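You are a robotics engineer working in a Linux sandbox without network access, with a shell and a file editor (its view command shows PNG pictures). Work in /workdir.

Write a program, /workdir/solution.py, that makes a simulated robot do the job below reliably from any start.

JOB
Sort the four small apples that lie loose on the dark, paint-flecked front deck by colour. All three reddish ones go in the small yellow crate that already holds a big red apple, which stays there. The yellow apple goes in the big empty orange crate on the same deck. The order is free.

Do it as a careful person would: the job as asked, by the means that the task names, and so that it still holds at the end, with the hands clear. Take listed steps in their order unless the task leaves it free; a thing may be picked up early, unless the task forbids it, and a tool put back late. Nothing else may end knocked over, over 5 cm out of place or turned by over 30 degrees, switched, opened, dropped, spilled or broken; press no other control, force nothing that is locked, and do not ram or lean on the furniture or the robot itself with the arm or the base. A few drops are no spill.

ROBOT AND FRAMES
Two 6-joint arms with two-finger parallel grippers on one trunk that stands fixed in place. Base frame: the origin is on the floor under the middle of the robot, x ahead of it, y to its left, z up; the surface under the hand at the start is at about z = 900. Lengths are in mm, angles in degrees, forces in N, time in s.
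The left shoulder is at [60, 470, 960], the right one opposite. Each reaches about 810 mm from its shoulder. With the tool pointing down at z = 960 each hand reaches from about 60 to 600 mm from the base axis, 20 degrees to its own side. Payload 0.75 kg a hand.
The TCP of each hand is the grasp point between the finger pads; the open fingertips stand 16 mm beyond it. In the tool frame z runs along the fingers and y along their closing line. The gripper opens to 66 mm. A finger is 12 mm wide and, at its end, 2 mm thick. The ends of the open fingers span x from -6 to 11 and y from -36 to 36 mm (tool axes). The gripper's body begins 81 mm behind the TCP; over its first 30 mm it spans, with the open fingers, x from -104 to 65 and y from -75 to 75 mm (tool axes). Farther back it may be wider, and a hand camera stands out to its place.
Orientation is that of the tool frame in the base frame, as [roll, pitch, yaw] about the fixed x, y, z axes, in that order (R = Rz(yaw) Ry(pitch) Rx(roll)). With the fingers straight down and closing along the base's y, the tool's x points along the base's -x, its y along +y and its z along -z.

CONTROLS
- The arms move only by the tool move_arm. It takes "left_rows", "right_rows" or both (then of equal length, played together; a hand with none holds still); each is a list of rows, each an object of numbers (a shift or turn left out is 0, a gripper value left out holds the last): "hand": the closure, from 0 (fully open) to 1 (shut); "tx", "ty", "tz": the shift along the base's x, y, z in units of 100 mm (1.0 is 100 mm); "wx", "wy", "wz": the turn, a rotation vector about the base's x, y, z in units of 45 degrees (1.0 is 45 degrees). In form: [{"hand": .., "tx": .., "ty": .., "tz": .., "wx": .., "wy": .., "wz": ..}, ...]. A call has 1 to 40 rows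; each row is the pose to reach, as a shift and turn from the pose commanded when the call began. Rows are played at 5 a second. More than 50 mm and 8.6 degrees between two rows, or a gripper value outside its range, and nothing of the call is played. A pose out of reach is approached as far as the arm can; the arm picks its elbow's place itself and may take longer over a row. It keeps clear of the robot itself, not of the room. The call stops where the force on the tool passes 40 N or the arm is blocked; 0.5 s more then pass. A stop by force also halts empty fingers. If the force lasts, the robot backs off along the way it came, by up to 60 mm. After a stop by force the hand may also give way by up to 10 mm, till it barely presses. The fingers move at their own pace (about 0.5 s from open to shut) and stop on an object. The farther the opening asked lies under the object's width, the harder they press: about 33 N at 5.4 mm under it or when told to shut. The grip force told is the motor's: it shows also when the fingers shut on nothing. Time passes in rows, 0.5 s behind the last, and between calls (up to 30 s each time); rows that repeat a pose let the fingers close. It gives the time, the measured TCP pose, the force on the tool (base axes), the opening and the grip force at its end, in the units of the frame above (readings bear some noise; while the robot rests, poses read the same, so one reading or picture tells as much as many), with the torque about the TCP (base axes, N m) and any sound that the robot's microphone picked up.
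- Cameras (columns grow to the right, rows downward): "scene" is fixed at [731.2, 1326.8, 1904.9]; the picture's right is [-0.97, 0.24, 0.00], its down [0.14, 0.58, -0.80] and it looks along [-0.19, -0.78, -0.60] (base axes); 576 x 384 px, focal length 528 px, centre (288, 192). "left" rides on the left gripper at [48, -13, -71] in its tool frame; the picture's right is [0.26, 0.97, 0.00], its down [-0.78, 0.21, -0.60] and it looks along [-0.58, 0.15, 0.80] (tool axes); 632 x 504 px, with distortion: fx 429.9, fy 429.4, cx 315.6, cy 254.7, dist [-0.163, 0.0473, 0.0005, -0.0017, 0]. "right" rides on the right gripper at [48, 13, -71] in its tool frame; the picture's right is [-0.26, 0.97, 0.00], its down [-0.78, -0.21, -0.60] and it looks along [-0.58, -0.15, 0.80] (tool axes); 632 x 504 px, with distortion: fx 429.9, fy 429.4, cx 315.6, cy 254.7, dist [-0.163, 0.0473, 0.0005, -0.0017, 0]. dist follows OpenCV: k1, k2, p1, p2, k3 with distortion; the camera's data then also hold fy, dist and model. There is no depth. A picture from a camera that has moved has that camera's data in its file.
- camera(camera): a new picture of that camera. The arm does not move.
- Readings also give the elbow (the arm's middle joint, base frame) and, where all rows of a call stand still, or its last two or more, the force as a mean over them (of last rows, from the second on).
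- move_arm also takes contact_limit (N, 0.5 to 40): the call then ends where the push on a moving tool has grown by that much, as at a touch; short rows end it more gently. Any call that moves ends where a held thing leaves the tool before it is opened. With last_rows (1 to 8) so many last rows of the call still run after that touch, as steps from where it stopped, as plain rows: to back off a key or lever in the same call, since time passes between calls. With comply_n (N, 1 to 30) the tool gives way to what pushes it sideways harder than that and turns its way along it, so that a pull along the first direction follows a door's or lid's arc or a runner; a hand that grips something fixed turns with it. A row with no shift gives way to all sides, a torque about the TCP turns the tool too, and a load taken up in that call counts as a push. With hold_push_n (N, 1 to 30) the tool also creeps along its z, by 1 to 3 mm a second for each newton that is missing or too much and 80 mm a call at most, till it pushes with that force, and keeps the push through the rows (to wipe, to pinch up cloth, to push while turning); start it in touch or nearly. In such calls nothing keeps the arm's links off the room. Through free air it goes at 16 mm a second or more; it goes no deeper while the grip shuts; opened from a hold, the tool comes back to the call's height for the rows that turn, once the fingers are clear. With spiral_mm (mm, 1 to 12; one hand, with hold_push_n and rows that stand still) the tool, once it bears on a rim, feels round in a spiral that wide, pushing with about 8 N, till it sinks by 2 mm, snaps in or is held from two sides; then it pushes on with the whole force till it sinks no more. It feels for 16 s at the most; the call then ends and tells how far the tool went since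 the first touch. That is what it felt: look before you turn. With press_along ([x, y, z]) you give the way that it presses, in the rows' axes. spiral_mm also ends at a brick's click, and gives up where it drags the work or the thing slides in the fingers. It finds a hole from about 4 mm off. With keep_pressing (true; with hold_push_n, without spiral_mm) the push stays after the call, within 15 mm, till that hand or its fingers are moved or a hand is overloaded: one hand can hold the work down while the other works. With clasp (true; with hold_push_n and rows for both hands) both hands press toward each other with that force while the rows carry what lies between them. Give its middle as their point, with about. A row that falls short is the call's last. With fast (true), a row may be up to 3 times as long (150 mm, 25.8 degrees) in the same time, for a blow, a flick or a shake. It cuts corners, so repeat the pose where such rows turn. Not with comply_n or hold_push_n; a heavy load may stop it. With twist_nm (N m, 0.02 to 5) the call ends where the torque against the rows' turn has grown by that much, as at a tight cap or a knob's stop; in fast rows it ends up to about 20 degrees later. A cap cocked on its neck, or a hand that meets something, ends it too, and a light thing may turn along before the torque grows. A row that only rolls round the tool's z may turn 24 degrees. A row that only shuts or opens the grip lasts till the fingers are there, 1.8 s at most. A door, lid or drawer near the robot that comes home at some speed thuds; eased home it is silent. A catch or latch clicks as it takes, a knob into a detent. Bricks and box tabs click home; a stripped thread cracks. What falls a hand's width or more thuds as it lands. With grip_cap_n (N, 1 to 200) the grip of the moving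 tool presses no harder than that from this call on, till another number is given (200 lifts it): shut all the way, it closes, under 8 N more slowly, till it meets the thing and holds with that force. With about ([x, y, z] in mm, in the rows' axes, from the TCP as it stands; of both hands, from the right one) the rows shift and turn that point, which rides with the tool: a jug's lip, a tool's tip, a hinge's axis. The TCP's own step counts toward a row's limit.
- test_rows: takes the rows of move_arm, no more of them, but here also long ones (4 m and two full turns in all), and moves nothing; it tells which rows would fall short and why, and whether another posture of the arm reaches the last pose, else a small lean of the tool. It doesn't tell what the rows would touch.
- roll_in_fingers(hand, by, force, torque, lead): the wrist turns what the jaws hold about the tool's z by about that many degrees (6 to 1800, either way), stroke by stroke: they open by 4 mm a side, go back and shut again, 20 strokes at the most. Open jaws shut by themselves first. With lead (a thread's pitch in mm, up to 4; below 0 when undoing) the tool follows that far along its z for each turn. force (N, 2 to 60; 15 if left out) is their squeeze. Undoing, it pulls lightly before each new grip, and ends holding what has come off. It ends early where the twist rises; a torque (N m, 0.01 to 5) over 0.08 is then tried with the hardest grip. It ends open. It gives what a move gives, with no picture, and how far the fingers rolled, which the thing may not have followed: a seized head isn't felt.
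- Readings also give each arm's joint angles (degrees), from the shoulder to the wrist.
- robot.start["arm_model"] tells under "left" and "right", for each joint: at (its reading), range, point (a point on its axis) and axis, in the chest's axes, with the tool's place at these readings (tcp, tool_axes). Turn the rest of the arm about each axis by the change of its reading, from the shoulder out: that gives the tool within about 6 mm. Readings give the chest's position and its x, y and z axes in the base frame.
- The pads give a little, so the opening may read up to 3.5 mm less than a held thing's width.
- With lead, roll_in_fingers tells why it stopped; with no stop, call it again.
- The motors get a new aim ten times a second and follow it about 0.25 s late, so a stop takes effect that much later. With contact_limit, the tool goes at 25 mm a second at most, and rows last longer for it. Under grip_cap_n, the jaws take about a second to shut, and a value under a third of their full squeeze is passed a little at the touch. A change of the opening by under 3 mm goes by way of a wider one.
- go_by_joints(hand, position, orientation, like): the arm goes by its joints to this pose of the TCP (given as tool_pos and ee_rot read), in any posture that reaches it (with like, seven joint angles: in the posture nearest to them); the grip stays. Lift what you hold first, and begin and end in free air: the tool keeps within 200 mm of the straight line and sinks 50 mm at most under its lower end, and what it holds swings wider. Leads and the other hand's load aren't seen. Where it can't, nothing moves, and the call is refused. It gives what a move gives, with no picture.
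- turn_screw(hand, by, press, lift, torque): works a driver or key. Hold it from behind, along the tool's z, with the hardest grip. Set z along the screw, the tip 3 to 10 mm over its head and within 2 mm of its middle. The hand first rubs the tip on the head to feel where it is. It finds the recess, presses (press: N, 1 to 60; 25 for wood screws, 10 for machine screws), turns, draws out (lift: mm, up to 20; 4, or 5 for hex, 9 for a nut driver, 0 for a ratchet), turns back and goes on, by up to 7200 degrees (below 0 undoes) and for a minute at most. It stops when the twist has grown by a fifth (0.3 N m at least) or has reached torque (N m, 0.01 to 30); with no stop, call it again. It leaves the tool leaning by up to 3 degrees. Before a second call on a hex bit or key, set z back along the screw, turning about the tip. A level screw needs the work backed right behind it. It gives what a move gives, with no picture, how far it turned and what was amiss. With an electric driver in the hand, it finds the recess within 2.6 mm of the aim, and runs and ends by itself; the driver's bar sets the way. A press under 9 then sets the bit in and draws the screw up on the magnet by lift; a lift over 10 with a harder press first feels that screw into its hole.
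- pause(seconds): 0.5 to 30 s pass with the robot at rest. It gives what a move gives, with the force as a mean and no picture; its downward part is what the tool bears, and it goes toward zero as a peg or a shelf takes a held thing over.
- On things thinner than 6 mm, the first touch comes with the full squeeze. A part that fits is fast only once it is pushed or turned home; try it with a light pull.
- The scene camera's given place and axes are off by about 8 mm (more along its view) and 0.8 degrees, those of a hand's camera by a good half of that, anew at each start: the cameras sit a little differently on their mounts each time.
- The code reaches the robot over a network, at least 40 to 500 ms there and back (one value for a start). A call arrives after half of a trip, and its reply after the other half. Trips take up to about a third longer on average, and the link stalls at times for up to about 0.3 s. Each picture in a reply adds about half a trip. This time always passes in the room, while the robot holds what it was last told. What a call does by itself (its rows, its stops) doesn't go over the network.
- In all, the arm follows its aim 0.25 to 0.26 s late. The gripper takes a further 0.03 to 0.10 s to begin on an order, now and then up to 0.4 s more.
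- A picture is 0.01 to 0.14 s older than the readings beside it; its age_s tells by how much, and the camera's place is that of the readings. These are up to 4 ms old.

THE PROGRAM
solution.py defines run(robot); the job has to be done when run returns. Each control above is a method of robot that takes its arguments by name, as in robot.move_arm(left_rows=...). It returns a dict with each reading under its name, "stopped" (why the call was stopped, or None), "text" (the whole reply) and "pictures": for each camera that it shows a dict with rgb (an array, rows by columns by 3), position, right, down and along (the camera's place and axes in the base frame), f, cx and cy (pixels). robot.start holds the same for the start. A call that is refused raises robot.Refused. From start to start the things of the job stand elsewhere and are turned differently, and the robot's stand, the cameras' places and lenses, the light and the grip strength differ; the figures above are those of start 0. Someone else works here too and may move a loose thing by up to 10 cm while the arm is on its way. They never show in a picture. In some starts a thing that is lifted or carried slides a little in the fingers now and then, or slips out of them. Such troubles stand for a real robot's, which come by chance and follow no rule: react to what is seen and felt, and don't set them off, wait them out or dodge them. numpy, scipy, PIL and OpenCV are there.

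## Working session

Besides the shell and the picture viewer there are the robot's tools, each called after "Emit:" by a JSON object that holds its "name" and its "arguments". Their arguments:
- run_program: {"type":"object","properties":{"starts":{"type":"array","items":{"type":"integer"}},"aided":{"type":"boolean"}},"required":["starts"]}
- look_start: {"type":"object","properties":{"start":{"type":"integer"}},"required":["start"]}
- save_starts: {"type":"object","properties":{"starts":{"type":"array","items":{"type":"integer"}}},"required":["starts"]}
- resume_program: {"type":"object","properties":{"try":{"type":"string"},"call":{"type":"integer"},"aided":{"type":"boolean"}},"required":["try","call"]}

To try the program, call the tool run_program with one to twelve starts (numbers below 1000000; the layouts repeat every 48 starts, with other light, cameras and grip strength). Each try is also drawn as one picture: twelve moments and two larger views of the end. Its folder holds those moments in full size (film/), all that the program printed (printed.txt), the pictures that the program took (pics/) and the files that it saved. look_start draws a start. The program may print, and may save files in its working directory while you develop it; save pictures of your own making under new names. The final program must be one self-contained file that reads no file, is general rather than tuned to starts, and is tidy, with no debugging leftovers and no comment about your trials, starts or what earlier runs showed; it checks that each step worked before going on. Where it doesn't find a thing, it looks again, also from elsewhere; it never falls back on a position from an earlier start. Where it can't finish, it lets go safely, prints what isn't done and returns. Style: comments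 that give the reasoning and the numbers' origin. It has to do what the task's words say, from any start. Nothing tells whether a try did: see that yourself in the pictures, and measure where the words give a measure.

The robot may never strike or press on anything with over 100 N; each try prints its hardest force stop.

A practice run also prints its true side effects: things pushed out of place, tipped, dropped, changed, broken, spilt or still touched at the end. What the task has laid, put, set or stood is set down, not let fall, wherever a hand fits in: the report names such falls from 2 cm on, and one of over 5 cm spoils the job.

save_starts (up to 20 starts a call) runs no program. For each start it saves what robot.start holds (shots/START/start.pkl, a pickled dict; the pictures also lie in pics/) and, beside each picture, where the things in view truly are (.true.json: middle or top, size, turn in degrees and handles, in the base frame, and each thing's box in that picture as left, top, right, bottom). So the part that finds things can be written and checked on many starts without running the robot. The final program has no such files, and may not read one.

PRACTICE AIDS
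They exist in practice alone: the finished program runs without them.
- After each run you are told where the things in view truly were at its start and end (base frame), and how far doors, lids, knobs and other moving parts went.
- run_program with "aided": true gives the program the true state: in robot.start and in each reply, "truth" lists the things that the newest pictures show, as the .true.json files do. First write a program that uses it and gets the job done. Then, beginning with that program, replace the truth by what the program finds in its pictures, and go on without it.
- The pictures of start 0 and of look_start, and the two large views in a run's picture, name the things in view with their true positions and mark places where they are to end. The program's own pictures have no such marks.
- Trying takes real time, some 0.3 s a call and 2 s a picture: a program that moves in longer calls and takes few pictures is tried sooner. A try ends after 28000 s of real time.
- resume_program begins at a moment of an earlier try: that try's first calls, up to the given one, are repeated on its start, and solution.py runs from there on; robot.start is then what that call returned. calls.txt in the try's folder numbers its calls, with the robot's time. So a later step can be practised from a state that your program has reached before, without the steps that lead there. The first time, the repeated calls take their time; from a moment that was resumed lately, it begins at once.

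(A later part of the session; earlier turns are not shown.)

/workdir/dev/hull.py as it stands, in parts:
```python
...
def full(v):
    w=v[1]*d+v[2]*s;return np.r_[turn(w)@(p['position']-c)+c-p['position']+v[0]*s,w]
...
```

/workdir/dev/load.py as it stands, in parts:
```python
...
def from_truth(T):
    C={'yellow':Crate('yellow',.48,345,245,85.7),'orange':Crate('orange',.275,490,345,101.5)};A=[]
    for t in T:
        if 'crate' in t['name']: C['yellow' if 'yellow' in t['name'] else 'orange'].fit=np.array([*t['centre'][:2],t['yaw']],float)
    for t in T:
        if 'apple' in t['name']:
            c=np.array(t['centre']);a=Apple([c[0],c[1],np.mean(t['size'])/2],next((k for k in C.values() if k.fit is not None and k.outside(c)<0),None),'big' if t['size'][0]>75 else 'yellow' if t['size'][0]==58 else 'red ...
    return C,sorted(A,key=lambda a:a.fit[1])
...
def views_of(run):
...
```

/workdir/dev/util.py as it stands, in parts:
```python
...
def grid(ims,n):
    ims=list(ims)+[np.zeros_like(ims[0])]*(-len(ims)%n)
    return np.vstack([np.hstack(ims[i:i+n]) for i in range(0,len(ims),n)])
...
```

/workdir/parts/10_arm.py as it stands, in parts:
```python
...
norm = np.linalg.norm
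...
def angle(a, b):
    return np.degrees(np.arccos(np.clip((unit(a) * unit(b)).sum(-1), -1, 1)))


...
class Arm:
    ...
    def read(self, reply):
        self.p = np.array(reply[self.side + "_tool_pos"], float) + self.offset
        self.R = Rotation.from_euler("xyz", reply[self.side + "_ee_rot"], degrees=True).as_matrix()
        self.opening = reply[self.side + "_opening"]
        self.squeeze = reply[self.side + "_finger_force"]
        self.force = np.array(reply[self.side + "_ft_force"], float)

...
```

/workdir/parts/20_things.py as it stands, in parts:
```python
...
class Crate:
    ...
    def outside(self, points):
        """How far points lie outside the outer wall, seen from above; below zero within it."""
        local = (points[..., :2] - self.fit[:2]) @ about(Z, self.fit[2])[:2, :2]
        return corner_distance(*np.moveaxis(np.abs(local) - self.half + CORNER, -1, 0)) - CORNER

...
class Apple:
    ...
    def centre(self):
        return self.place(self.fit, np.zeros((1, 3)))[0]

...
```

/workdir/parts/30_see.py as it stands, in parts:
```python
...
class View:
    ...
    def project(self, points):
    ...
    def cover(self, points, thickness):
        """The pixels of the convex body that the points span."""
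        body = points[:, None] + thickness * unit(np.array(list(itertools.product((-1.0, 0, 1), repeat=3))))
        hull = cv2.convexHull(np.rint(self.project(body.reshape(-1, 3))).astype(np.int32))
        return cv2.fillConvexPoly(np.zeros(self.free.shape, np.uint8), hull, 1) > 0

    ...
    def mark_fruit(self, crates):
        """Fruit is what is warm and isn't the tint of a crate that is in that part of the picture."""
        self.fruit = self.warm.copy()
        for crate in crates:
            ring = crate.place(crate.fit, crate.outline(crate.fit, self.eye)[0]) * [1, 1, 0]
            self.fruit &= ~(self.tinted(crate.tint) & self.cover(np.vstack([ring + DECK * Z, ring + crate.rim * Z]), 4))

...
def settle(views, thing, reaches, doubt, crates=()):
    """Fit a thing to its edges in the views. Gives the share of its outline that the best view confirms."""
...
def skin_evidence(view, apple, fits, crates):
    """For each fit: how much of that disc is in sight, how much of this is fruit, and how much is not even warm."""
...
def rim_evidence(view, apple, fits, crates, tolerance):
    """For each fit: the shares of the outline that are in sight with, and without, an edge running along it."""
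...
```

Emit:
{"name": "run_program", "arguments": {"starts": [1,4,6,9,11,13,15,19], "aided": true}}

```text
start 1: the program ran to its end; ended at 434 s after 160 calls; force stops 3, the hardest at 40 N; side effects: none; picture: runs/009_start1/film.png
truly, at the start (base frame, mm): undersized apple middle [502.0, -78.0, 929.0], turned 161.0 degrees; yellow picking crate middle [729.0, -170.0, 942.0], turned 90.0 degrees; undersized apple middle [502.0, -302.0, 929.0], turned -71.0 degrees; undersized apple middle [532.0, -169.0, 931.0], turned 6.0 degrees; undersized apple middle [517.0, 39.0, 927.0], turned -83.0 degrees; crate middle [646.0, 463.0, 950.0], turned -179.0 degrees; apple middle [779.0, -271.0, 945.0], turned 90.0 degrees
truly, at the end (base frame, mm): undersized apple middle [745.0, -168.0, 936.0], turned 154.0 degrees; yellow picking crate middle [729.0, -170.0, 942.0], turned 90.0 degrees; undersized apple middle [673.0, -185.0, 936.0], turned 92.0 degrees; undersized apple middle [697.0, -270.0, 938.0], turned 17.0 degrees; undersized apple middle [644.0, 538.0, 934.0], turned -35.0 degrees; crate middle [646.0, 463.0, 950.0], turned -179.0 degrees; apple middle [779.0, -271.0, 945.0], turned 90.0 degrees
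the right arm stopped: stopped in row 3 (right hand): the force on the tool passed its limit at 40 N (the readings are from after the stop); the commanded pose is now the measured one
the right arm stopped: stopped in row 3 (right hand): the force on the tool passed its limit at 40 N (the readings are from after the stop); the commanded pose is now the measured one
All four apples are sorted.

start 4: the program ran to its end; ended at 1038 s after 368 calls; force stops 1, the hardest at 40 N; side effects: none; picture: runs/009_start4/film.png
truly, at the start (base frame, mm): undersized apple middle [417.0, -137.0, 929.0], turned 103.0 degrees; yellow picking crate middle [722.0, -198.0, 942.0], turned 55.0 degrees; undersized apple middle [444.0, -308.0, 929.0], turned 99.0 degrees; undersized apple middle [452.0, -221.0, 931.0], turned 90.0 degrees; undersized apple middle [425.0, -40.0, 927.0], turned -138.0 degrees; crate middle [663.0, 356.0, 950.0], turned 71.0 degrees; apple middle [705.0, -309.0, 945.0], turned 55.0 degrees
truly, at the end (base frame, mm): undersized apple middle [637.0, -224.0, 936.0], turned 12.0 degrees; yellow picking crate middle [722.0, -198.0, 942.0], turned 55.0 degrees; undersized apple middle [596.0, 327.0, 936.0], turned 165.0 degrees; undersized apple middle [774.0, -161.0, 944.0], turned 63.0 degrees; undersized apple middle [599.0, 230.0, 934.0], turned -113.0 degrees; crate middle [663.0, 356.0, 950.0], turned 71.0 degrees; apple middle [705.0, -309.0, 945.0], turned 55.0 degrees
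a closer look doesn't show the same apple
the right arm stopped: stopped in row 1 (right hand): the force on the tool passed its limit at 40 N (the readings are from after the stop); the commanded pose is now the measured one
a closer look doesn't show the same apple
the apple isn't where it was
Not done: a red apple wasn't found.

start 6: the program ran to its end; ended at 361 s after 139 calls; force stops 1, the hardest at 40 N; side effects: none; picture: runs/009_start6/film.png
truly, at the start (base frame, mm): undersized apple middle [497.0, -171.0, 929.0], turned 73.0 degrees; yellow picking crate middle [729.0, -227.0, 942.0], turned 71.0 degrees; undersized apple middle [490.0, -381.0, 929.0], turned 90.0 degrees; undersized apple middle [470.0, -287.0, 931.0], turned 160.0 degrees; undersized apple middle [501.0, -46.0, 927.0], turned 70.0 degrees; crate middle [480.0, 249.0, 950.0], turned -10.0 degrees; apple middle [743.0, -338.0, 945.0], turned 71.0 degrees
truly, at the end (base frame, mm): undersized apple middle [750.0, -222.0, 936.0], turned 29.0 degrees; yellow picking crate middle [728.0, -227.0, 942.0], turned 71.0 degrees; undersized apple middle [660.0, -202.0, 935.0], turned 90.0 degrees; undersized apple middle [679.0, -300.0, 938.0], turned -171.0 degrees; undersized apple middle [505.0, 284.0, 934.0], turned 86.0 degrees; crate middle [480.0, 249.0, 950.0], turned -10.0 degrees; apple middle [743.0, -339.0, 945.0], turned 71.0 degrees
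the right arm stopped: stopped in row 6 (right hand): the force on the tool passed its limit at 40 N (the readings are from after the stop); the commanded pose is now the measured one
All four apples are sorted.

start 9: the program ran to its end; ended at 1191 s after 404 calls; force stops 0; side effects: none; picture: runs/009_start9/film.png
truly, at the start (base frame, mm): undersized apple middle [400.0, 7.0, 929.0], turned 53.0 degrees; yellow picking crate middle [683.0, -96.0, 942.0], turned 33.0 degrees; undersized apple middle [416.0, -212.0, 929.0], turned 148.0 degrees; undersized apple middle [407.0, -111.0, 931.0], turned -62.0 degrees; undersized apple middle [406.0, 128.0, 927.0], turned 128.0 degrees; crate middle [624.0, 473.0, 950.0], turned -100.0 degrees; apple middle [626.0, -193.0, 945.0], turned 33.0 degrees
truly, at the end (base frame, mm): undersized apple middle [622.0, 472.0, 936.0], turned 122.0 degrees; yellow picking crate middle [683.0, -96.0, 942.0], turned 33.0 degrees; undersized apple middle [600.0, 621.0, 936.0], turned 98.0 degrees; undersized apple middle [638.0, -69.0, 938.0], turned -96.0 degrees; undersized apple middle [570.0, 348.0, 934.0], turned 171.0 degrees; crate middle [624.0, 473.0, 950.0], turned -100.0 degrees; apple middle [626.0, -193.0, 945.0], turned 33.0 degrees
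a closer look doesn't show the same apple
a closer look doesn't show the same apple
the apple isn't where it was
a closer look doesn't show the same apple
a closer look doesn't show the same apple
Not done: a red apple wasn't found; a red apple wasn't found.

start 11: the program ran to its end; ended at 422 s after 141 calls; force stops 0; side effects: none; picture: runs/009_start11/film.png
truly, at the start (base frame, mm): undersized apple middle [462.0, -11.0, 929.0], turned 83.0 degrees; yellow picking crate middle [692.0, -120.0, 942.0], turned 90.0 degrees; undersized apple middle [454.0, -257.0, 929.0], turned 21.0 degrees; undersized apple middle [465.0, -125.0, 931.0], turned 145.0 degrees; undersized apple middle [484.0, 97.0, 927.0], turned 56.0 degrees; crate middle [664.0, 383.0, 950.0], turned 0.0 degrees; apple middle [742.0, -221.0, 945.0], turned 90.0 degrees
truly, at the end (base frame, mm): undersized apple middle [726.0, -125.0, 936.0], turned 41.0 degrees; yellow picking crate middle [692.0, -120.0, 942.0], turned 90.0 degrees; undersized apple middle [657.0, -118.0, 936.0], turned 169.0 degrees; undersized apple middle [665.0, -204.0, 938.0], turned 22.0 degrees; undersized apple middle [569.0, 439.0, 934.0], turned 91.0 degrees; crate middle [664.0, 383.0, 950.0], turned 0.0 degrees; apple middle [743.0, -225.0, 945.0], turned 94.0 degrees
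All four apples are sorted.

start 13: the program ran to its end; ended at 1087 s after 387 calls; force stops 0; side effects: none; picture: runs/009_start13/film.png
truly, at the start (base frame, mm): undersized apple middle [408.0, -17.0, 929.0], turned 148.0 degrees; yellow picking crate middle [675.0, -106.0, 942.0], turned 56.0 degrees; undersized apple middle [407.0, -218.0, 929.0], turned -135.0 degrees; undersized apple middle [416.0, -117.0, 931.0], turned 88.0 degrees; undersized apple middle [403.0, 96.0, 927.0], turned 64.0 degrees; crate middle [634.0, 393.0, 950.0], turned 169.0 degrees; apple middle [660.0, -217.0, 945.0], turned 56.0 degrees
truly, at the end (base frame, mm): undersized apple middle [528.0, 389.0, 936.0], turned -170.0 degrees; yellow picking crate middle [675.0, -106.0, 942.0], turned 56.0 degrees; undersized apple middle [410.0, 2.0, 929.0], turned -93.0 degrees; undersized apple middle [647.0, -96.0, 938.0], turned 91.0 degrees; undersized apple middle [508.0, 484.0, 934.0], turned 132.0 degrees; crate middle [634.0, 393.0, 950.0], turned 169.0 degrees; apple middle [660.0, -217.0, 945.0], turned 56.0 degrees
a closer look doesn't show the same apple
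a closer look doesn't show the same apple
the apple isn't where it was
the apple isn't where it was
a closer look doesn't show the same apple
the apple isn't where it was
a closer look doesn't show the same apple
Not done: a yellow apple isn't in the orange crate; a red apple wasn't found; a red apple wasn't found.

start 15: the program ran to its end; ended at 402 s after 151 calls; force stops 0; side effects: none; picture: runs/009_start15/film.png
truly, at the start (base frame, mm): undersized apple middle [495.0, -14.0, 929.0], turned 61.0 degrees; yellow picking crate middle [710.0, -120.0, 942.0], turned 90.0 degrees; undersized apple middle [521.0, -243.0, 929.0], turned 32.0 degrees; undersized apple middle [489.0, -134.0, 931.0], turned 79.0 degrees; undersized apple middle [510.0, 119.0, 927.0], turned 81.0 degrees; crate middle [518.0, 360.0, 950.0], turned 2.0 degrees; apple middle [760.0, -221.0, 945.0], turned 90.0 degrees
truly, at the end (base frame, mm): undersized apple middle [637.0, -150.0, 934.0], turned 65.0 degrees; yellow picking crate middle [710.0, -120.0, 942.0], turned 90.0 degrees; undersized apple middle [731.0, -123.0, 936.0], turned 32.0 degrees; undersized apple middle [678.0, -201.0, 938.0], turned 17.0 degrees; undersized apple middle [503.0, 419.0, 934.0], turned -36.0 degrees; crate middle [518.0, 360.0, 950.0], turned 2.0 degrees; apple middle [760.0, -221.0, 945.0], turned 90.0 degrees
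All four apples are sorted.

start 19: the program ran to its end; ended at 777 s after 291 calls; force stops 0; side effects: none; picture: runs/009_start19/film.png
truly, at the start (base frame, mm): undersized apple middle [340.0, 54.0, 929.0], turned -37.0 degrees; yellow picking crate middle [634.0, -20.0, 942.0], turned 49.0 degrees; undersized apple middle [344.0, -186.0, 929.0], turned 87.0 degrees; undersized apple middle [367.0, -67.0, 931.0], turned 11.0 degrees; undersized apple middle [363.0, 152.0, 927.0], turned -149.0 degrees; crate middle [518.0, 483.0, 950.0], turned 170.0 degrees; apple middle [605.0, -129.0, 945.0], turned 49.0 degrees
truly, at the end (base frame, mm): undersized apple middle [586.0, 451.0, 936.0], turned 13.0 degrees; yellow picking crate middle [634.0, -20.0, 942.0], turned 49.0 degrees; undersized apple middle [344.0, -186.0, 929.0], turned 87.0 degrees; undersized apple middle [339.0, -4.0, 931.0], turned 109.0 degrees; undersized apple middle [399.0, 470.0, 934.0], turned -93.0 degrees; crate middle [518.0, 483.0, 950.0], turned 170.0 degrees; apple middle [605.0, -129.0, 945.0], turned 49.0 degrees
a closer look doesn't show the same apple
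a closer look doesn't show the same apple
a closer look doesn't show the same apple
the apple isn't where it was
a closer look doesn't show the same apple
a closer look doesn't show the same apple
a closer look doesn't show the same apple
a closer look doesn't show the same apple
the apple isn't where it was
a closer look doesn't show the same apple
a closer look doesn't show the same apple
Not done: a red apple isn't in the yellow crate; a red apple isn't in the yellow crate; a big apple wasn't found.
```

```bash
cd /workdir; for s in 1 6 11 15; do echo == $s; grep -v seen runs/009_start$s/dbg.txt | sed 's/  */ /g' | cut -c1-230; done; echo == 19;  grep -v seen runs/009_start19/dbg.txt | sed 's/  */ /g'| cut -c1-200 | head -24
```

```text
== 1
#19 calib [ 0.2 0.4 -2.6 1. 0.9 4.4 -0.2 0.7 4.6 0.2 -2. 0.9] [array([ 730.5, -167.1, 89.4]), array([649.7, 467.1, 0.3])] TRUE [-1.5 -2.9 0.6] [-3.7 -4.1 0.7]
#20 map r[ 533. -164. 33.]±4 r[ 500. -300. 32.]±3 r[504. -72. 31.]±4 y[519. 43. 30.]±5 b@y[ 778. -262. 39.]±4
#22 plan left yellow [519.7 44.6 29.3] 29.9 snug False slant 2.5 cost 0.5 0.7 q [-43. 43. 54. 2. 58. -5.] TRUE 58.0 [-2.7 -5.6 0.6] narrow@91
#32 grip 54.6 32.3 [ 1.3 1.1 -4.8] [-1.5 0.1 2.6]
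#38 put 1.7 gap 12.7 12.6 spot [638.8 537.5 934. ] tip 2.2 lean 28.6 q [ 6. 32. 74. 2. 48. -4.] 54.6
#41 down [ 0. -0.4 -1.8] [-19.2 -3.1 2.7] 54.6 RELERR [7.8 4.7 2.8] tilt 1
#47 map r[ 533. -164. 33.]±4 r[504. -72. 31.]±4 r[ 500. -300. 32.]±3 b@y[ 778. -262. 39.]±3 y@o[644. 540. 29.]±5
#54 plan right red [499. -73.1 32. ] 31.2 snug False slant 1.7 cost 6.2 2.4 q [ 45. 24. 94. -32. 18. 44.] TRUE 60.0 [ 3. -4.9 0.2] narrow@88
#64 grip 53.5 32.7 [ 1.2 -0.5 4. ] [-4. -2.8 3.3]
#69 put 3.9 gap 10.0 9.7 spot [ 747.5 -166.4 935.1] tip 8.1 lean 54.2 q [25. 58. 35. -6. 33. 17.] 53.5
#72 down [ 0.9 -0.7 6.3] [-9.2 -5.5 7.1] 52.9 RELERR [-8.4 -1.9 -3.4] tilt 9
#74 SETBACK the right arm stopped: stopped in row 3 (right hand): the force on the tool passed its limit at 40 N (the readings are from after the stop); the commanded pose is now the measured one [(array([ 291.1, 471.5, 1185.3]), 
#75 map r[ 500. -300. 32.]±3 r[ 533. -164. 33.]±4 b@y[ 778. -262. 39.]±3 y@o[644. 540. 29.]±5 r@y[ 748. -167. 31.]±10
#77 SETBACK the right arm stopped: stopped in row 3 (right hand): the force on the tool passed its limit at 40 N (the readings are from after the stop); the commanded pose is now the measured one [(array([ 291.1, 471.5, 1185.3]), 
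#78 map r[ 500. -300. 32.]±3 r[ 533. -164. 33.]±4 r@y[ 778. -250. 31.]±4 y@o[644. 540. 29.]±5
#86 map r[ 500. -300. 32.]±3 r[ 533. -164. 33.]±4 r@y[ 742. -160. 30.]±5 y@o[644. 540. 29.]±5 r@y[ 775. -248. 33.]±6
#91 map r[ 500. -300. 32.]±3 r[ 533. -164. 33.]±4 r@y[ 742. -160. 30.]±5 y@o[644. 540. 29.]±5 r@y[ 774. -248. 32.]±5
#96 map r[ 500. -300. 32.]±3 r[ 533. -164. 33.]±4 r@y[ 742. -160. 30.]±5 y@o[644. 540. 29.]±5 r@y[ 775. -247. 32.]±5
#98 plan right red [ 531.8 -164.7 32.7] 33.8 snug True slant 0.6 cost 4.4 0.7 q [ 40. 34. 68. -22. 66. -118.] TRUE 66.0 [ 0.2 -4.3 1.5] narrow@64
#111 grip 63.6 32.1 [4.5 1.1 3.5] [0.9 2. 9.1]
#116 put 9.3 gap 6.6 6.2 spot [ 692.8 -263.1 942.3] tip 9.4 lean 32.1 q [ 24. 51. 37. -20. 67. -153.] 63.4
#119 down [-1.2 0.7 -4. ] [15.7 7.4 11.7] 63.4 RELERR [ 5.6 -1.1 1.7] tilt 4
#122 loose? 56.9 0.0
#128 map r[ 500. -296. 32.]±3 r@y[ 741. -159. 30.]±4 y@o[644. 540. 29.]±5 r@y[ 776. -248. 33.]±6 r@y[ 696. -267. 34.]±6
#130 plan right red [ 502.8 -301.5 32.5] 32.3 snug True slant 1.9 cost 24.3 6.5 q [ 12. 18. 93. 26. 60. -74.] TRUE 61.0 [-0.8 -0.5 -0.2] narrow@51
#140 grip 55.9 32.4 [1.3 0.2 1.6] [ 6. -1.5 10.5]
#146 put 23.8 gap 5.0 5.0 spot [ 685.2 -188.1 949. ] tip 57.4 lean 34.2 q [ 24. 50. 39. 1. 56. -161.] 55.9
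#149 down [-1. 0.6 -8.4] [-27.5 -12.6 -4.8] 55.9 RELERR [5.5 1.7 1.5] tilt 56
#156 map r@y[ 741. -159. 30.]±4 r@y[ 777. -248. 33.]±5 y@o[644. 540. 29.]±5 r@y[ 696. -267. 34.]±6 r@y[ 672. -181. 31.]±7
#160 map r@y[ 741. -159. 30.]±4 y@o[644. 540. 29.]±5 b@y[ 777. -262. 40.]±6 r@y[ 696. -267. 34.]±6 r@y[ 672. -181. 31.]±7
#160 real time 794.8
== 6
#22 calib [-1.2 -0.2 4.5 -1.6 -1.9 -1.3 0.5 1.1 2.6 1.5 0.9 -4.8] [array([ 731.6, -227. , 71.4]), array([481.6, 248. , 170.1])] TRUE [-2.6 -0. -0.4] [-1.6 1. -0.1]
#23 map r[ 501. -167. 32.]±4 r[ 474. -291. 34.]±4 y[502. -48. 30.]±5 r[ 491. -376. 32.]±4 b@y[ 748. -331. 40.]±7
#25 plan left yellow [497.5 -49.1 29.3] 30.6 snug False slant 8.6 cost 1.1 1.4 q [-52. 49. 45. 11. 50. -11.] TRUE 58.0 [3.5 3.1 0.6] narrow@89
#35 grip 55.2 31.8 [-0.5 1.1 -4.3] [-20.6 26.6 0.3]
#40 put 1.0 gap 18.9 18.9 spot [505.9 277.3 934.6] tip 2.0 lean 36.4 q [-24. 10. 112. 1. 21. 6.] 55.2
#43 down [-1. 0.4 0.6] [-8.2 3.9 8.9] 55.2 RELERR [ 0.1 5.7 -0.1] tilt 6
#49 map r[ 501. -167. 32.]±4 r[ 474. -291. 34.]±4 r[ 491. -376. 32.]±4 y@o[506. 285. 30.]±5 b@y[ 748. -331. 40.]±7
#56 plan right red [ 501.3 -173. 31.8] 31.6 snug False slant 2.3 cost 4.8 2.7 q [ 27. 18. 101. 42. 30. -55.] TRUE 60.0 [-4.3 2. 0.4] narrow@90
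#66 grip 55.0 32.1 [0.8 0.7 3.9] [-11.7 -4.8 1.2]
#71 put 2.6 gap 12.8 12.6 spot [ 753.1 -220.4 935.4] tip 8.9 lean 52.1 q [ 22. 56. 37. -13. 37. 25.] 55.0
#74 down [-0.5 0.4 2.1] [3.3 2.1 9.8] 55.0 RELERR [-3.6 -4.3 0.5] tilt 9
#76 SETBACK the right arm stopped: stopped in row 6 (right hand): the force on the tool passed its limit at 40 N (the readings are from after the stop); the commanded pose is now the measured one [(array([ 292.4, 469.1, 1183.5]), 
#77 map r[ 474. -292. 34.]±4 r[ 492. -376. 32.]±4 y@o[506. 285. 30.]±5 b@y[ 748. -331. 40.]±7 r@y[ 753. -220. 32.]±10
#81 plan right red [ 489.1 -381.3 33.3] 32.0 snug False slant 2.5 cost 10.9 4.0 q [ 12. 20. 88. -0. 73. -35.] TRUE 61.0 [ 0.9 0.3 -0.9] narrow@52
#90 grip 55.8 31.9 [1.8 0.1 4.6] [-5.4 -2.2 3.5]
#95 put 10.4 gap 8.9 9.1 spot [ 689.9 -213.1 940.5] tip 37.6 lean 38.6 q [17. 52. 37. 18. 59. 43.] 55.8
#98 down [ 0.1 -2.2 -7.2] [-18.3 -5.6 -1.3] 55.8 RELERR [-2.9 -3.2 3.8] tilt 37
#104 map r[ 474. -292. 34.]±4 y@o[506. 285. 30.]±5 r@y[ 756. -215. 31.]±6 b@y[ 748. -331. 40.]±7 r@y[ 658. -209. 32.]±11
#107 plan right red [ 469.9 -290.4 33.1] 34.2 snug True slant 1.9 cost 4.8 0.6 q [ 33. 19. 92. -23. 68. -89.] TRUE 66.0 [0.1 3.4 1.2] narrow@64
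#118 grip 63.2 31.6 [4.8 0.1 1.4] [ 4.1 4.4 10. ]
#123 put 5.1 gap 6.8 6.8 spot [ 672. -299.1 937.8] tip 6.6 lean 26.7 q [ 22. 50. 39. -20. 73. -135.] 63.0
#126 down [ 0.7 1.3 -1.1] [-18.2 -7.4 1.3] 63.0 RELERR [ 2.1 -0.5 3.3] tilt 10
#129 loose? 57.0 0.1
#135 map r@y[ 755. -215. 31.]±5 y@o[506. 285. 30.]±5 r@y[ 681. -300. 34.]±6 b@y[ 748. -331. 40.]±7 r@y[ 658. -209. 32.]±11
#139 map r@y[ 755. -215. 31.]±5 y@o[506. 285. 30.]±5 r@y[ 681. -300. 34.]±6 b@y[ 748. -331. 40.]±7 r@y[ 660. -202. 32.]±10
#139 real time 657.7
== 11
#18 calib [-3.2 -0.1 2.8 -4.1 2.4 4.1 3.4 0.4 1.4 -2.3 -1.6 4.9] [array([ 701.6, -110.7, 90.3]), array([669.5, 393.3, -0. ])] TRUE [-9.6 -9.3 -0.3] [ -5.5 -10.3 0. ]
#19 map r[ 476. -115. 34.]±4 r[468. -2. 32.]±4 y[494. 107. 30.]±4 r[ 461. -250. 32.]±6 b@y[ 749. -213. 42.]±6
#21 plan left yellow [489.7 104.8 29. ] 30.0 snug False slant 2.2 cost 0.1 0.5 q [-40. 38. 59. -3. 73. -1.] TRUE 58.0 [-5.7 -7.8 0.9] narrow@94
#31 grip 55.9 32.8 [ 0.8 -0.4 -4.5] [-0.5 2. 5.9]
#36 put 1.4 gap 17.9 17.9 spot [566.9 440.2 934.1] tip 0.8 lean 10.1 q [-3. 26. 78. -2. 67. -5.] 55.0
#39 down [ 0.1 1.5 -0.8] [-14.1 2.3 2.4] 55.0 RELERR [5.8 7.1 1.7] tilt 6
#45 map r[ 476. -115. 34.]±4 r[468. -2. 32.]±4 r[ 461. -250. 32.]±6 y@o[576. 449. 30.]±4 b@y[ 749. -213. 42.]±6
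#52 plan right red [455.4 -6.1 32.1] 31.9 snug False slant 4.5 cost 5.0 2.3 q [ 47. 30. 84. 15. 24. -33.] TRUE 60.0 [ 6.6 -4.9 0.1] narrow@89
#62 grip 52.4 32.5 [-1.8 1.1 -3.1] [-12. -10.9 0.3]
#67 put 4.4 gap 9.4 9.4 spot [ 717.7 -117.6 935.7] tip 10.0 lean 52.6 q [ 31. 59. 35. -23. 32. 19.] 52.4
#70 down [1. 1.5 5.6] [-11. -5. 8.7] 52.4 RELERR [10.3 -1.9 -3.2] tilt 12
#77 map r[ 476. -115. 34.]±4 r[ 461. -250. 32.]±6 y@o[576. 449. 30.]±4 r@y[ 732. -119. 30.]±5 b@y[ 749. -213. 42.]±6
#79 plan right red [ 447.1 -255. 32.7] 32.4 snug False slant 4.4 cost 12.7 3.8 q [ 28. 7. 109. 1. 39. 10.] TRUE 61.0 [ 6.9 -2. -0.4] narrow@52
#89 grip 56.9 33.5 [1.5 1.3 2.8] [ 1.2 -0.5 8.4]
#95 crate moved orange [ 0.3 1.3 -0.1] 43.8 56.2
#95 put 14.6 gap 6.9 6.9 spot [ 658.1 -112.8 945.6] tip 58.1 lean 36.8 q [ 29. 53. 35. 8. 55. -163.] 56.7
#98 down [ 0.5 -3.1 -12.8] [8. 3.2 5. ] 56.7 RELERR [14.5 3. 4.3] tilt 59
#106 map r[ 476. -115. 34.]±4 y@o[576. 449. 30.]±4 r@y[ 732. -117. 31.]±5 b@y[ 749. -213. 42.]±6 r@y[ 662. -117. 32.]±7
#108 plan right red [ 456.2 -121.8 32.9] 34.3 snug True slant 6.1 cost 4.8 0.8 q [33. 34. 68. 22. 75. 84.] TRUE 66.0 [ 8.8 -3.2 1.4] narrow@65
#117 grip 63.8 32.7 [6.6 1.8 0.6] [4.2 1.2 8.5]
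#125 put 6.7 gap 5.8 5.8 spot [ 660.7 -197.8 937.8] tip 4.0 lean 27.5 q [ 31. 54. 34. -23. 70. -146.] 63.1
#128 down [1.2 0. 7.7] [-24. -14.2 4.8] 63.1 RELERR [13. 2.4 -6.6] tilt 4
#131 loose? 57.0 0.1
#137 map r@y[ 732. -117. 31.]±4 y@o[576. 449. 30.]±4 b@y[ 751. -217. 42.]±6 r@y[ 662. -110. 31.]±8 r@y[ 676. -192. 33.]±8
#141 map r@y[ 731. -118. 31.]±4 y@o[576. 449. 30.]±4 b@y[ 751. -217. 42.]±6 r@y[ 661. -112. 31.]±7 r@y[ 676. -192. 33.]±8
#141 real time 688.1
== 15
#22 calib [-0.3 1. 1.1 0.6 -1.4 -1.5 -0.3 -0.9 3.9 1.1 -1.6 1.4] [array([ 712.6, -115.8, 90. ]), array([518.4, 363.1, 182.7])] TRUE [-2.6 -4.2 0. ] [-0.4 -3.1 -0.7]
#23 map r[ 490. -130. 33.]±4 y[511. 123. 30.]±4 r[496. -8. 32.]±4 r[ 524. -241. 33.]±6 b@y[ 757. -216. 39.]±4
#25 plan left yellow [510.3 120.2 29.2] 30.2 snug False slant 0.7 cost 0.8 1.2 q [ -37. 42. 52. -1. 79. -148.] TRUE 58.0 [-0.3 -1.2 0.7] narrow@93
#34 grip 54.2 29.5 [ 3.7 0.3 -2. ] [ 15.4 -11.8 13.1]
#40 put 0.3 gap 21.0 21.0 spot [503.6 420.3 934.2] tip 2.3 lean 7.4 q [-7. 27. 77. 1. 85. -0.] 54.2
#43 down [ 0. -0.6 0.3] [-12.2 0.6 3. ] 54.2 RELERR [-1.2 2. -0.5] tilt 3
#49 map r[ 490. -130. 33.]±4 r[496. -8. 32.]±4 r[ 524. -241. 33.]±6 b@y[ 757. -216. 40.]±4 y@o[503. 420. 29.]±5
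#54 plan right red [ 522.7 -241.7 32.8] 31.3 snug False slant 0.9 cost 9.6 3.0 q [ 26. 13. 107. -3. 20. 10.] TRUE 61.0 [-1.7 -1.3 -0.5] narrow@54
#65 grip 56.1 30.0 [ 0.3 -0.7 2.4] [-6.3 -3.3 2.1]
#70 put 11.7 gap 6.0 5.5 spot [ 728.4 -126.2 943.6] tip 16.6 lean 57.8 q [28. 57. 36. -9. 31. 15.] 56.1
#73 down [ 1.5 0. -3.9] [-26.8 -14.7 0.5] 56.1 RELERR [-4.2 4.6 -1.7] tilt 17
#79 map r[496. -8. 32.]±4 r[ 490. -130. 33.]±4 b@y[ 756. -216. 39.]±4 r@y[ 730. -118. 32.]±4 y@o[503. 420. 29.]±5
#81 plan right red [496.4 -11.4 32.2] 31.4 snug False slant 1.9 cost 27.1 4.2 q [47. 41. 55. -5. 57. 38.] TRUE 60.0 [-1.4 -2.6 0. ] narrow@90
#91 grip 53.9 30.1 [ 0.2 -0.4 2. ] [-8.2 -6.6 0. ]
#96 put 27.5 gap 4.1 4.0 spot [ 648.3 -122.1 948.2] tip 25.3 lean 43.1 q [23. 54. 34. 32. 62. 13.] 53.9
#99 down [ 0.5 -2.7 -3. ] [-12.6 -4.1 4. ] 53.9 RELERR [-3.9 1.2 -1.3] tilt 26
#105 map r[ 490. -130. 33.]±4 r@y[ 730. -118. 32.]±4 b@y[ 756. -216. 39.]±4 y@o[503. 420. 29.]±5 r@y[ 638. -150. 30.]±5
#107 plan right red [ 488.2 -130.6 33.1] 33.8 snug True slant 0.7 cost 26.4 1.7 q [ 34. 22. 91. 20. 38. 148.] TRUE 66.0 [ 0.8 -3.4 1.2] narrow@65
#116 grip 62.6 29.6 [ 4.2 -1.2 0.5] [-7.6 -4.8 0.8]
#124 put 18.7 gap 4.7 4.7 spot [ 678.5 -203.6 949.1] tip 6.2 lean 33.6 q [ 27. 51. 36. -13. 63. -141.] 62.6
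#127 down [ 0.3 2. -2.6] [-13.5 -7.4 2.6] 62.6 RELERR [1.8 2.6 3.6] tilt 8
#130 loose? 57.0 0.1
#136 map r@y[ 730. -118. 32.]±4 b@y[ 756. -216. 39.]±4 y@o[503. 420. 29.]±5 r@y[ 638. -150. 30.]±5 r@y[ 679. -199. 34.]±6
#140 map r@y[ 730. -118. 32.]±4 y@o[503. 420. 29.]±5 r@y[ 638. -150. 30.]±5 r@y[ 680. -194. 32.]±6 r@y[ 741. -220. 29.]±7
#147 map r@y[ 730. -118. 32.]±4 b@y[ 755. -217. 40.]±5 y@o[503. 420. 29.]±5 r@y[ 638. -150. 30.]±5 r@y[ 680. -194. 32.]±6
#151 map r@y[ 730. -118. 32.]±4 b@y[ 755. -217. 40.]±5 y@o[503. 420. 29.]±5 r@y[ 638. -150. 30.]±5 r@y[ 680. -194. 32.]±6
#151 real time 709.9
== 19
#22 calib [-1. 0.7 2.4 -1.4 -1.2 0.9 -0.4 0.6 1.9 2.9 2.5 2.7] [array([635.6, -16.4, 48.9]), array([516.7, 487. , 170.6])] TRUE [-1.6 -3.6 0.1] [ 1.3 -4. -0.6]
#23 map r[370. -64. 33.]±4 r[ 348. -183. 32.]±4 r[342. 58. 32.]±5 y[362. 151. 30.]±6 r@y[613. -99. 30.]±5
#31 map r[ 348. -183. 32.]±4 r[370. -64. 33.]±4 r[342. 58. 32.]±5 y[362. 151. 30.]±6 b@y[ 612. -126. 42.]±6
#37 plan left yellow [362.1 150. 28.6] 29.5 snug False slant 1.7 cost 0.0 0.4 q [-48. 19. 91. 3. 68. 6.] TRUE 58.0 [0.9 2. 1.3] narrow@90
#47 grip 54.7 33.5 [ 1.7 -0.6 -1.4] [ 3.9 -4.4 8.5]
#52 put 0.1 gap 21.6 21.6 spot [397.4 472.6 933.7] tip 0.2 lean 0.3 q [ -1. 0. 115. 3. 62. -3.] 54.7
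#55 down [ 1.1 -0.7 0.3] [-12.4 0.4 -1.2] 54.7 RELERR [-0.5 1. 0.1] tilt 4
#60 map r[370. -64. 33.]±4 r[ 348. -183. 32.]±4 r[342. 58. 32.]±5 y@o[398. 471. 29.]±5 r@y[612. -98. 29.]±7
#66 map r[ 348. -183. 32.]±4 r[370. -64. 33.]±4 r[342. 58. 32.]±5 y@o[398. 471. 29.]±5 b@y[ 611. -125. 42.]±6
#68 SETBACK a closer look doesn't show the same apple [(array([ 289.5, 471. , 1182.4]), array([10.5, 0.5, 11.1])), (array([ 338.6, 39.3, 1025.5]), array([ 0.2, -0.1, 4.8]))]
#69 map r[370. -64. 33.]±4 r[ 348. -183. 32.]±4 y[341. 54. 32.]±3 y@o[398. 471. 29.]±5 b@y[ 611. -125. 42.]±6
#72 SETBACK a closer look doesn't show the same apple [(array([ 289.5, 471. , 1182.4]), array([10.5, 0.5, 11.1])), (array([ 364.4, -172.2, 1027.2]), array([-14.5, -12.6, -5.7]))]
#73 map y[ 346. -185. 33.]±3 r[370. -64. 33.]±4 y[341. 54. 32.]±3 y@o[398. 471. 29.]±5 b@y[ 611. -125. 42.]±6
#76 SETBACK a closer look doesn't show the same apple [(array([ 289.5, 471. , 1182.4]), array([10.5, 0.5, 11.1])), (array([ 378.1, -80.4, 1029.1]), array([17.2, 15.2, 5.8]))]
#77 map y[ 346. -185. 33.]±3 y[368. -65. 32.]±3 y[341. 54. 32.]±3 y@o[398. 471. 29.]±5 b@y[ 611. -125. 42.]±6
#82 plan left yellow [341.1 54. 31.6] 31.0 snug False slant 1.5 cost 0.0 0.0 q [-57. 30. 72. 3. 75. -4.] TRUE 60.0 [-1.1 0. 0.6] narrow@62
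#92 grip 52.1 32.8 [ 2.6 -0.9 -2.9] [ 1.2 -2.2 8.3]
#98 put 0.2 gap 21.5 21.5 spot [588.9 452. 934.9] tip 0.3 lean 0.2 q [-3. 36. 61. 3. 81. -1.] 50.9
#101 down [-0.2 -0.7 -0.9] [ 8.6 -1.4 12.8] 50.9 RELERR [-3.7 5. 2. ] tilt 1
#107 map y[368. -65. 32.]±3 y[ 346. -185. 33.]±3 y@o[398. 471. 29.]±5 b@y[ 609. -116. 39.]±6 y@o[588. 455. 30.]±7
#110 plan left yellow [ 338.8 -196. 33.9] 31.6 snug True slant 15.3 cost 25.8 26.0 q [-64. 56. 35. -16. 43. 24.] TRUE 61.0 [ 5.2 10. -1.6] narrow@57
#115 SETBACK the apple isn't where it was [(array([ 330.1, -135.1, 1027.9]), array([ 6.9, -14.8, -0.5])), (array([ 291.3, -468.9, 1181.2]), array([11.7, 1.4, 7.5]))]
#116 map r[ 347. -180. 32.]±4 r[365. -74. 34.]±4 y@o[398. 471. 29.]±5 b@y[ 609. -116. 39.]±6 y@o[588. 455. 30.]±7
#121 SETBACK a closer look doesn't show the same apple [(array([ 292.9, 470.9, 1182.3]), array([11.2, -0.5, 8.6])), (array([ 376.9, -89.3, 1032.7]), array([-12.9, -12.5, -3.9]))]
```

```bash
cd /workdir && cat > dev/coltest.py <<'EOF'
exec(open('/workdir/dev/load.py').read())
# colour statistics of apples, with the discs fitted from the truth
rows=[]
for run in sys.argv[1:]:
    for v in views_of(run)[1]:
        _,A=from_truth(v.T);v.mark_fruit(v.C)
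        for b in A:
            if b.t['centre'][2]>950: continue
            b.crate=next((c for c in v.C if c.outside(b.fit)<0),None);b.fit[2]+=1.5
            if skin_evidence(v,b,b.fit[None],v.C)[0][0]<.5: continue
            settle([v],b,(10,5,3),[10,10,1.5],v.C);e,bare=np.ravel(rim_evidence(v,b,b.fit[None],v.C,2))
            if e<max(.35,1.5*bare): continue
            m=v.cover(b.centre[None],.92*b.radius)&v.warm&v.free
            if m.sum()<20: continue
            uv=v.project(b.centre);r=int(b.radius*v.focal[0]/norm(b.centre-v.eye)*1.3)
            crop=cv2.resize(cv2.getRectSubPix(v.rgb,(2*r,2*r),tuple(uv)),(100,100)).astype('u1')
            k=np.random.choice(m.sum(),min(m.sum(),1500),replace=False)
            rows.append((run,v.n,v.is_scene,b.t['size'][0],b.crate and b.crate.colour,v.rgb[m][k],v.fruit[m][k],crop,e,norm(b.centre-v.eye),angle(v.eye-b.centre,Z),b.radius))
pickle.dump(rows,open('/tmp/col.pkl','wb'));print(len(rows))
EOF
python dev/coltest.py $(cd runs; ls -d 008_* 009_*)
cat > /tmp/d.py <<'EOF'
exec(open('/workdir/dev/load.py').read())
rows=pickle.load(open('/tmp/col.pkl','rb'));np.set_printoptions(precision=2)
F={'g50f':lambda p,f:np.median((p[:,1]/p[:,0])[f]) if f.any() else np.nan}
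for q in(5,15,30,50):
    F['g%d'%q]=lambda p,f,q=q:np.percentile(p[:,1]/p[:,0],q)
    F['t%d'%q]=lambda p,f,q=q:np.percentile((p[:,1]-.7*p[:,2])/p[:,0],q)
    F['h%d'%q]=lambda p,f,q=q:np.percentile((p[:,1]-p[:,2])/(p[:,0]-p[:,2]),q)
for k,f in F.items():
    print(k,*[str(int(s))+str(np.nanpercentile([f(r[5],r[6]) for r in rows if r[3]==s],[0,2,50,98,100])) for s in(58,60,61,66,80)])
ims=[]
for s in (58,60,61,66,80):
    R=sorted([r for r in rows if r[3]==s],key=lambda r:F['g15'](r[5],r[6]));ims+=[r[7][...,::-1] for r in R[:7]+R[-7:]]
cv2.imwrite('g.png',grid(ims,14))
EOF
python /tmp/d.py
```

```text
1426
g50f 58[0.71 0.71 0.83 0.97 1.  ] 60[0.34 0.36 0.5  0.83 0.85] 61[0.32 0.43 0.57 0.81 0.84] 66[0.39 0.42 0.52 0.71 0.81] 80[0.24 0.27 0.34 0.41 0.45]
g5 58[0.62 0.63 0.7  0.83 0.92] 60[0.25 0.26 0.34 0.58 0.67] 61[0.23 0.32 0.42 0.59 0.64] 66[0.3  0.32 0.4  0.55 0.62] 80[0.19 0.2  0.22 0.25 0.28]
t5 58[0.43 0.44 0.46 0.54 0.54] 60[0.15 0.16 0.2  0.36 0.39] 61[0.16 0.18 0.26 0.35 0.36] 66[0.23 0.24 0.29 0.38 0.41] 80[0.07 0.08 0.09 0.1  0.11]
h5 58[0.49 0.5  0.56 0.71 0.85] 60[0.11 0.12 0.18 0.39 0.46] 61[0.14 0.15 0.25 0.39 0.41] 66[0.22 0.22 0.29 0.4  0.46] 80[-0.01 -0.    0.02  0.03  0.03]
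g15 58[0.65 0.67 0.74 0.88 0.97] 60[0.28 0.29 0.39 0.66 0.72] 61[0.29 0.35 0.45 0.66 0.71] 66[0.32 0.35 0.45 0.6  0.64] 80[0.2  0.21 0.25 0.29 0.32]
t15 58[0.46 0.46 0.5  0.56 0.57] 60[0.17 0.18 0.23 0.39 0.42] 61[0.19 0.22 0.28 0.38 0.39] 66[0.24 0.26 0.32 0.41 0.44] 80[0.08 0.08 0.1  0.11 0.12]
h15 58[0.53 0.53 0.61 0.78 0.94] 60[0.13 0.14 0.21 0.44 0.52] 61[0.17 0.2  0.28 0.44 0.47] 66[0.23 0.25 0.32 0.43 0.5 ] 80[0.   0.01 0.04 0.05 0.05]
g30 58[0.68 0.69 0.78 0.92 1.  ] 60[0.32 0.35 0.44 0.73 0.78] 61[0.33 0.39 0.48 0.73 0.77] 66[0.34 0.39 0.5  0.64 0.71] 80[0.21 0.23 0.29 0.36 0.4 ]
t30 58[0.47 0.47 0.53 0.59 0.59] 60[0.19 0.2  0.27 0.42 0.45] 61[0.21 0.26 0.31 0.41 0.42] 66[0.26 0.28 0.36 0.43 0.49] 80[0.08 0.09 0.12 0.13 0.14]
h30 58[0.54 0.55 0.66 0.86 0.99] 60[0.15 0.16 0.26 0.5  0.59] 61[0.2  0.25 0.31 0.51 0.55] 66[0.26 0.28 0.37 0.47 0.58] 80[0.01 0.02 0.06 0.07 0.08]
g50 58[0.71 0.71 0.83 0.97 1.  ] 60[0.35 0.39 0.5  0.79 0.85] 61[0.38 0.44 0.56 0.79 0.83] 66[0.4  0.43 0.55 0.71 0.77] 80[0.24 0.29 0.35 0.42 0.46]
t50 58[0.48 0.48 0.56 0.62 0.63] 60[0.2  0.23 0.32 0.46 0.49] 61[0.24 0.28 0.35 0.47 0.49] 66[0.28 0.31 0.4  0.46 0.51] 80[0.1  0.1  0.15 0.17 0.19]
h50 58[0.57 0.58 0.72 0.94 1.  ] 60[0.17 0.21 0.33 0.63 0.7 ] 61[0.22 0.27 0.37 0.63 0.66] 66[0.28 0.31 0.43 0.53 0.64] 80[0.02 0.04 0.09 0.12 0.14]
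```

View /workdir/g.png

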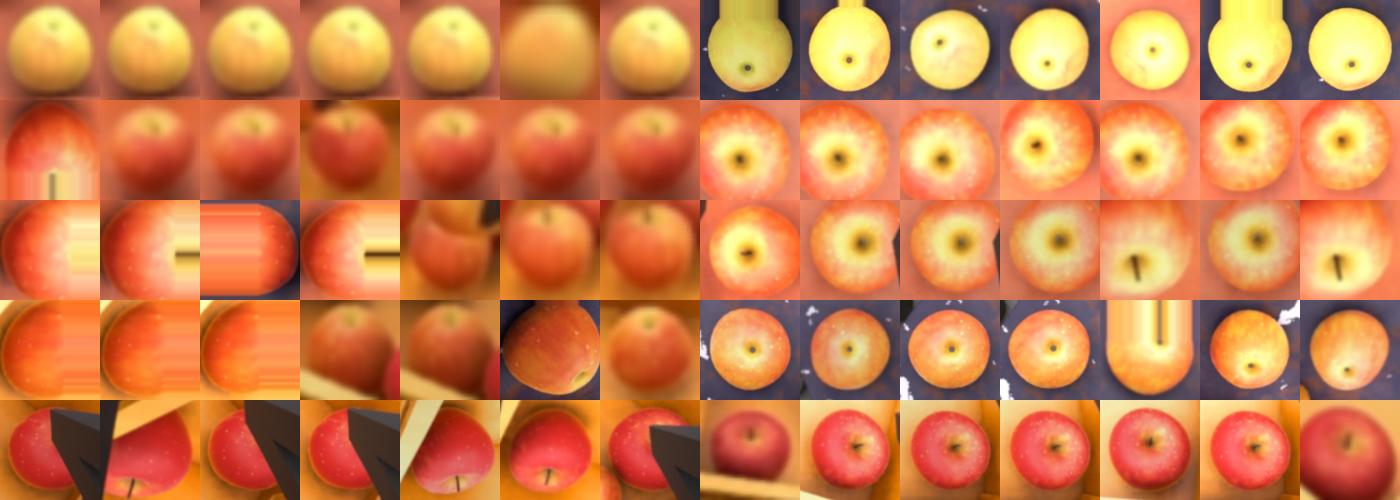

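```bash
cd /workdir && cat > /tmp/e.py <<'EOF'
exec(open('/workdir/dev/load.py').read())
rows=pickle.load(open('/tmp/col.pkl','rb'));np.set_printoptions(precision=2)
im=np.full((1000,1500,3),255,'u1');col={58:(0,170,200),60:(0,0,255),61:(255,0,255),66:(255,0,0),80:(0,0,0)}
for r in rows:
    p=r[5];h=(p[:,1]-p[:,2])/(p[:,0]-p[:,2]);h8=np.percentile(h,8);c=col[r[3]]
    for k,x in enumerate((np.median(p[:,0])/260,np.median(p[:,1])/260,r[10]/80)): cv2.circle(im,(int(k*500+x*490),int(500-h8*500)),2,c,-1)
    if r[8]>.65:
        cv2.circle(im,(int(np.log(r[9]/80)/3*500),int(1000-(r[11]-27)*30)),2,c,-1)
        if r[9]>270:cv2.circle(im,(int(500+r[10]/80*490),int(1000-(r[11]-27)*30)),2,c,-1)
    cv2.circle(im,(int(1000+np.median(p[:,2])/260*490),int(1000-h8*500)),2,c,-1)
for y in range(0,500,50):cv2.line(im,(0,y),(1500,y),(200,200,200))
cv2.imwrite('g.png',im)
EOF
python /tmp/e.py
```

```text
(no output)
```

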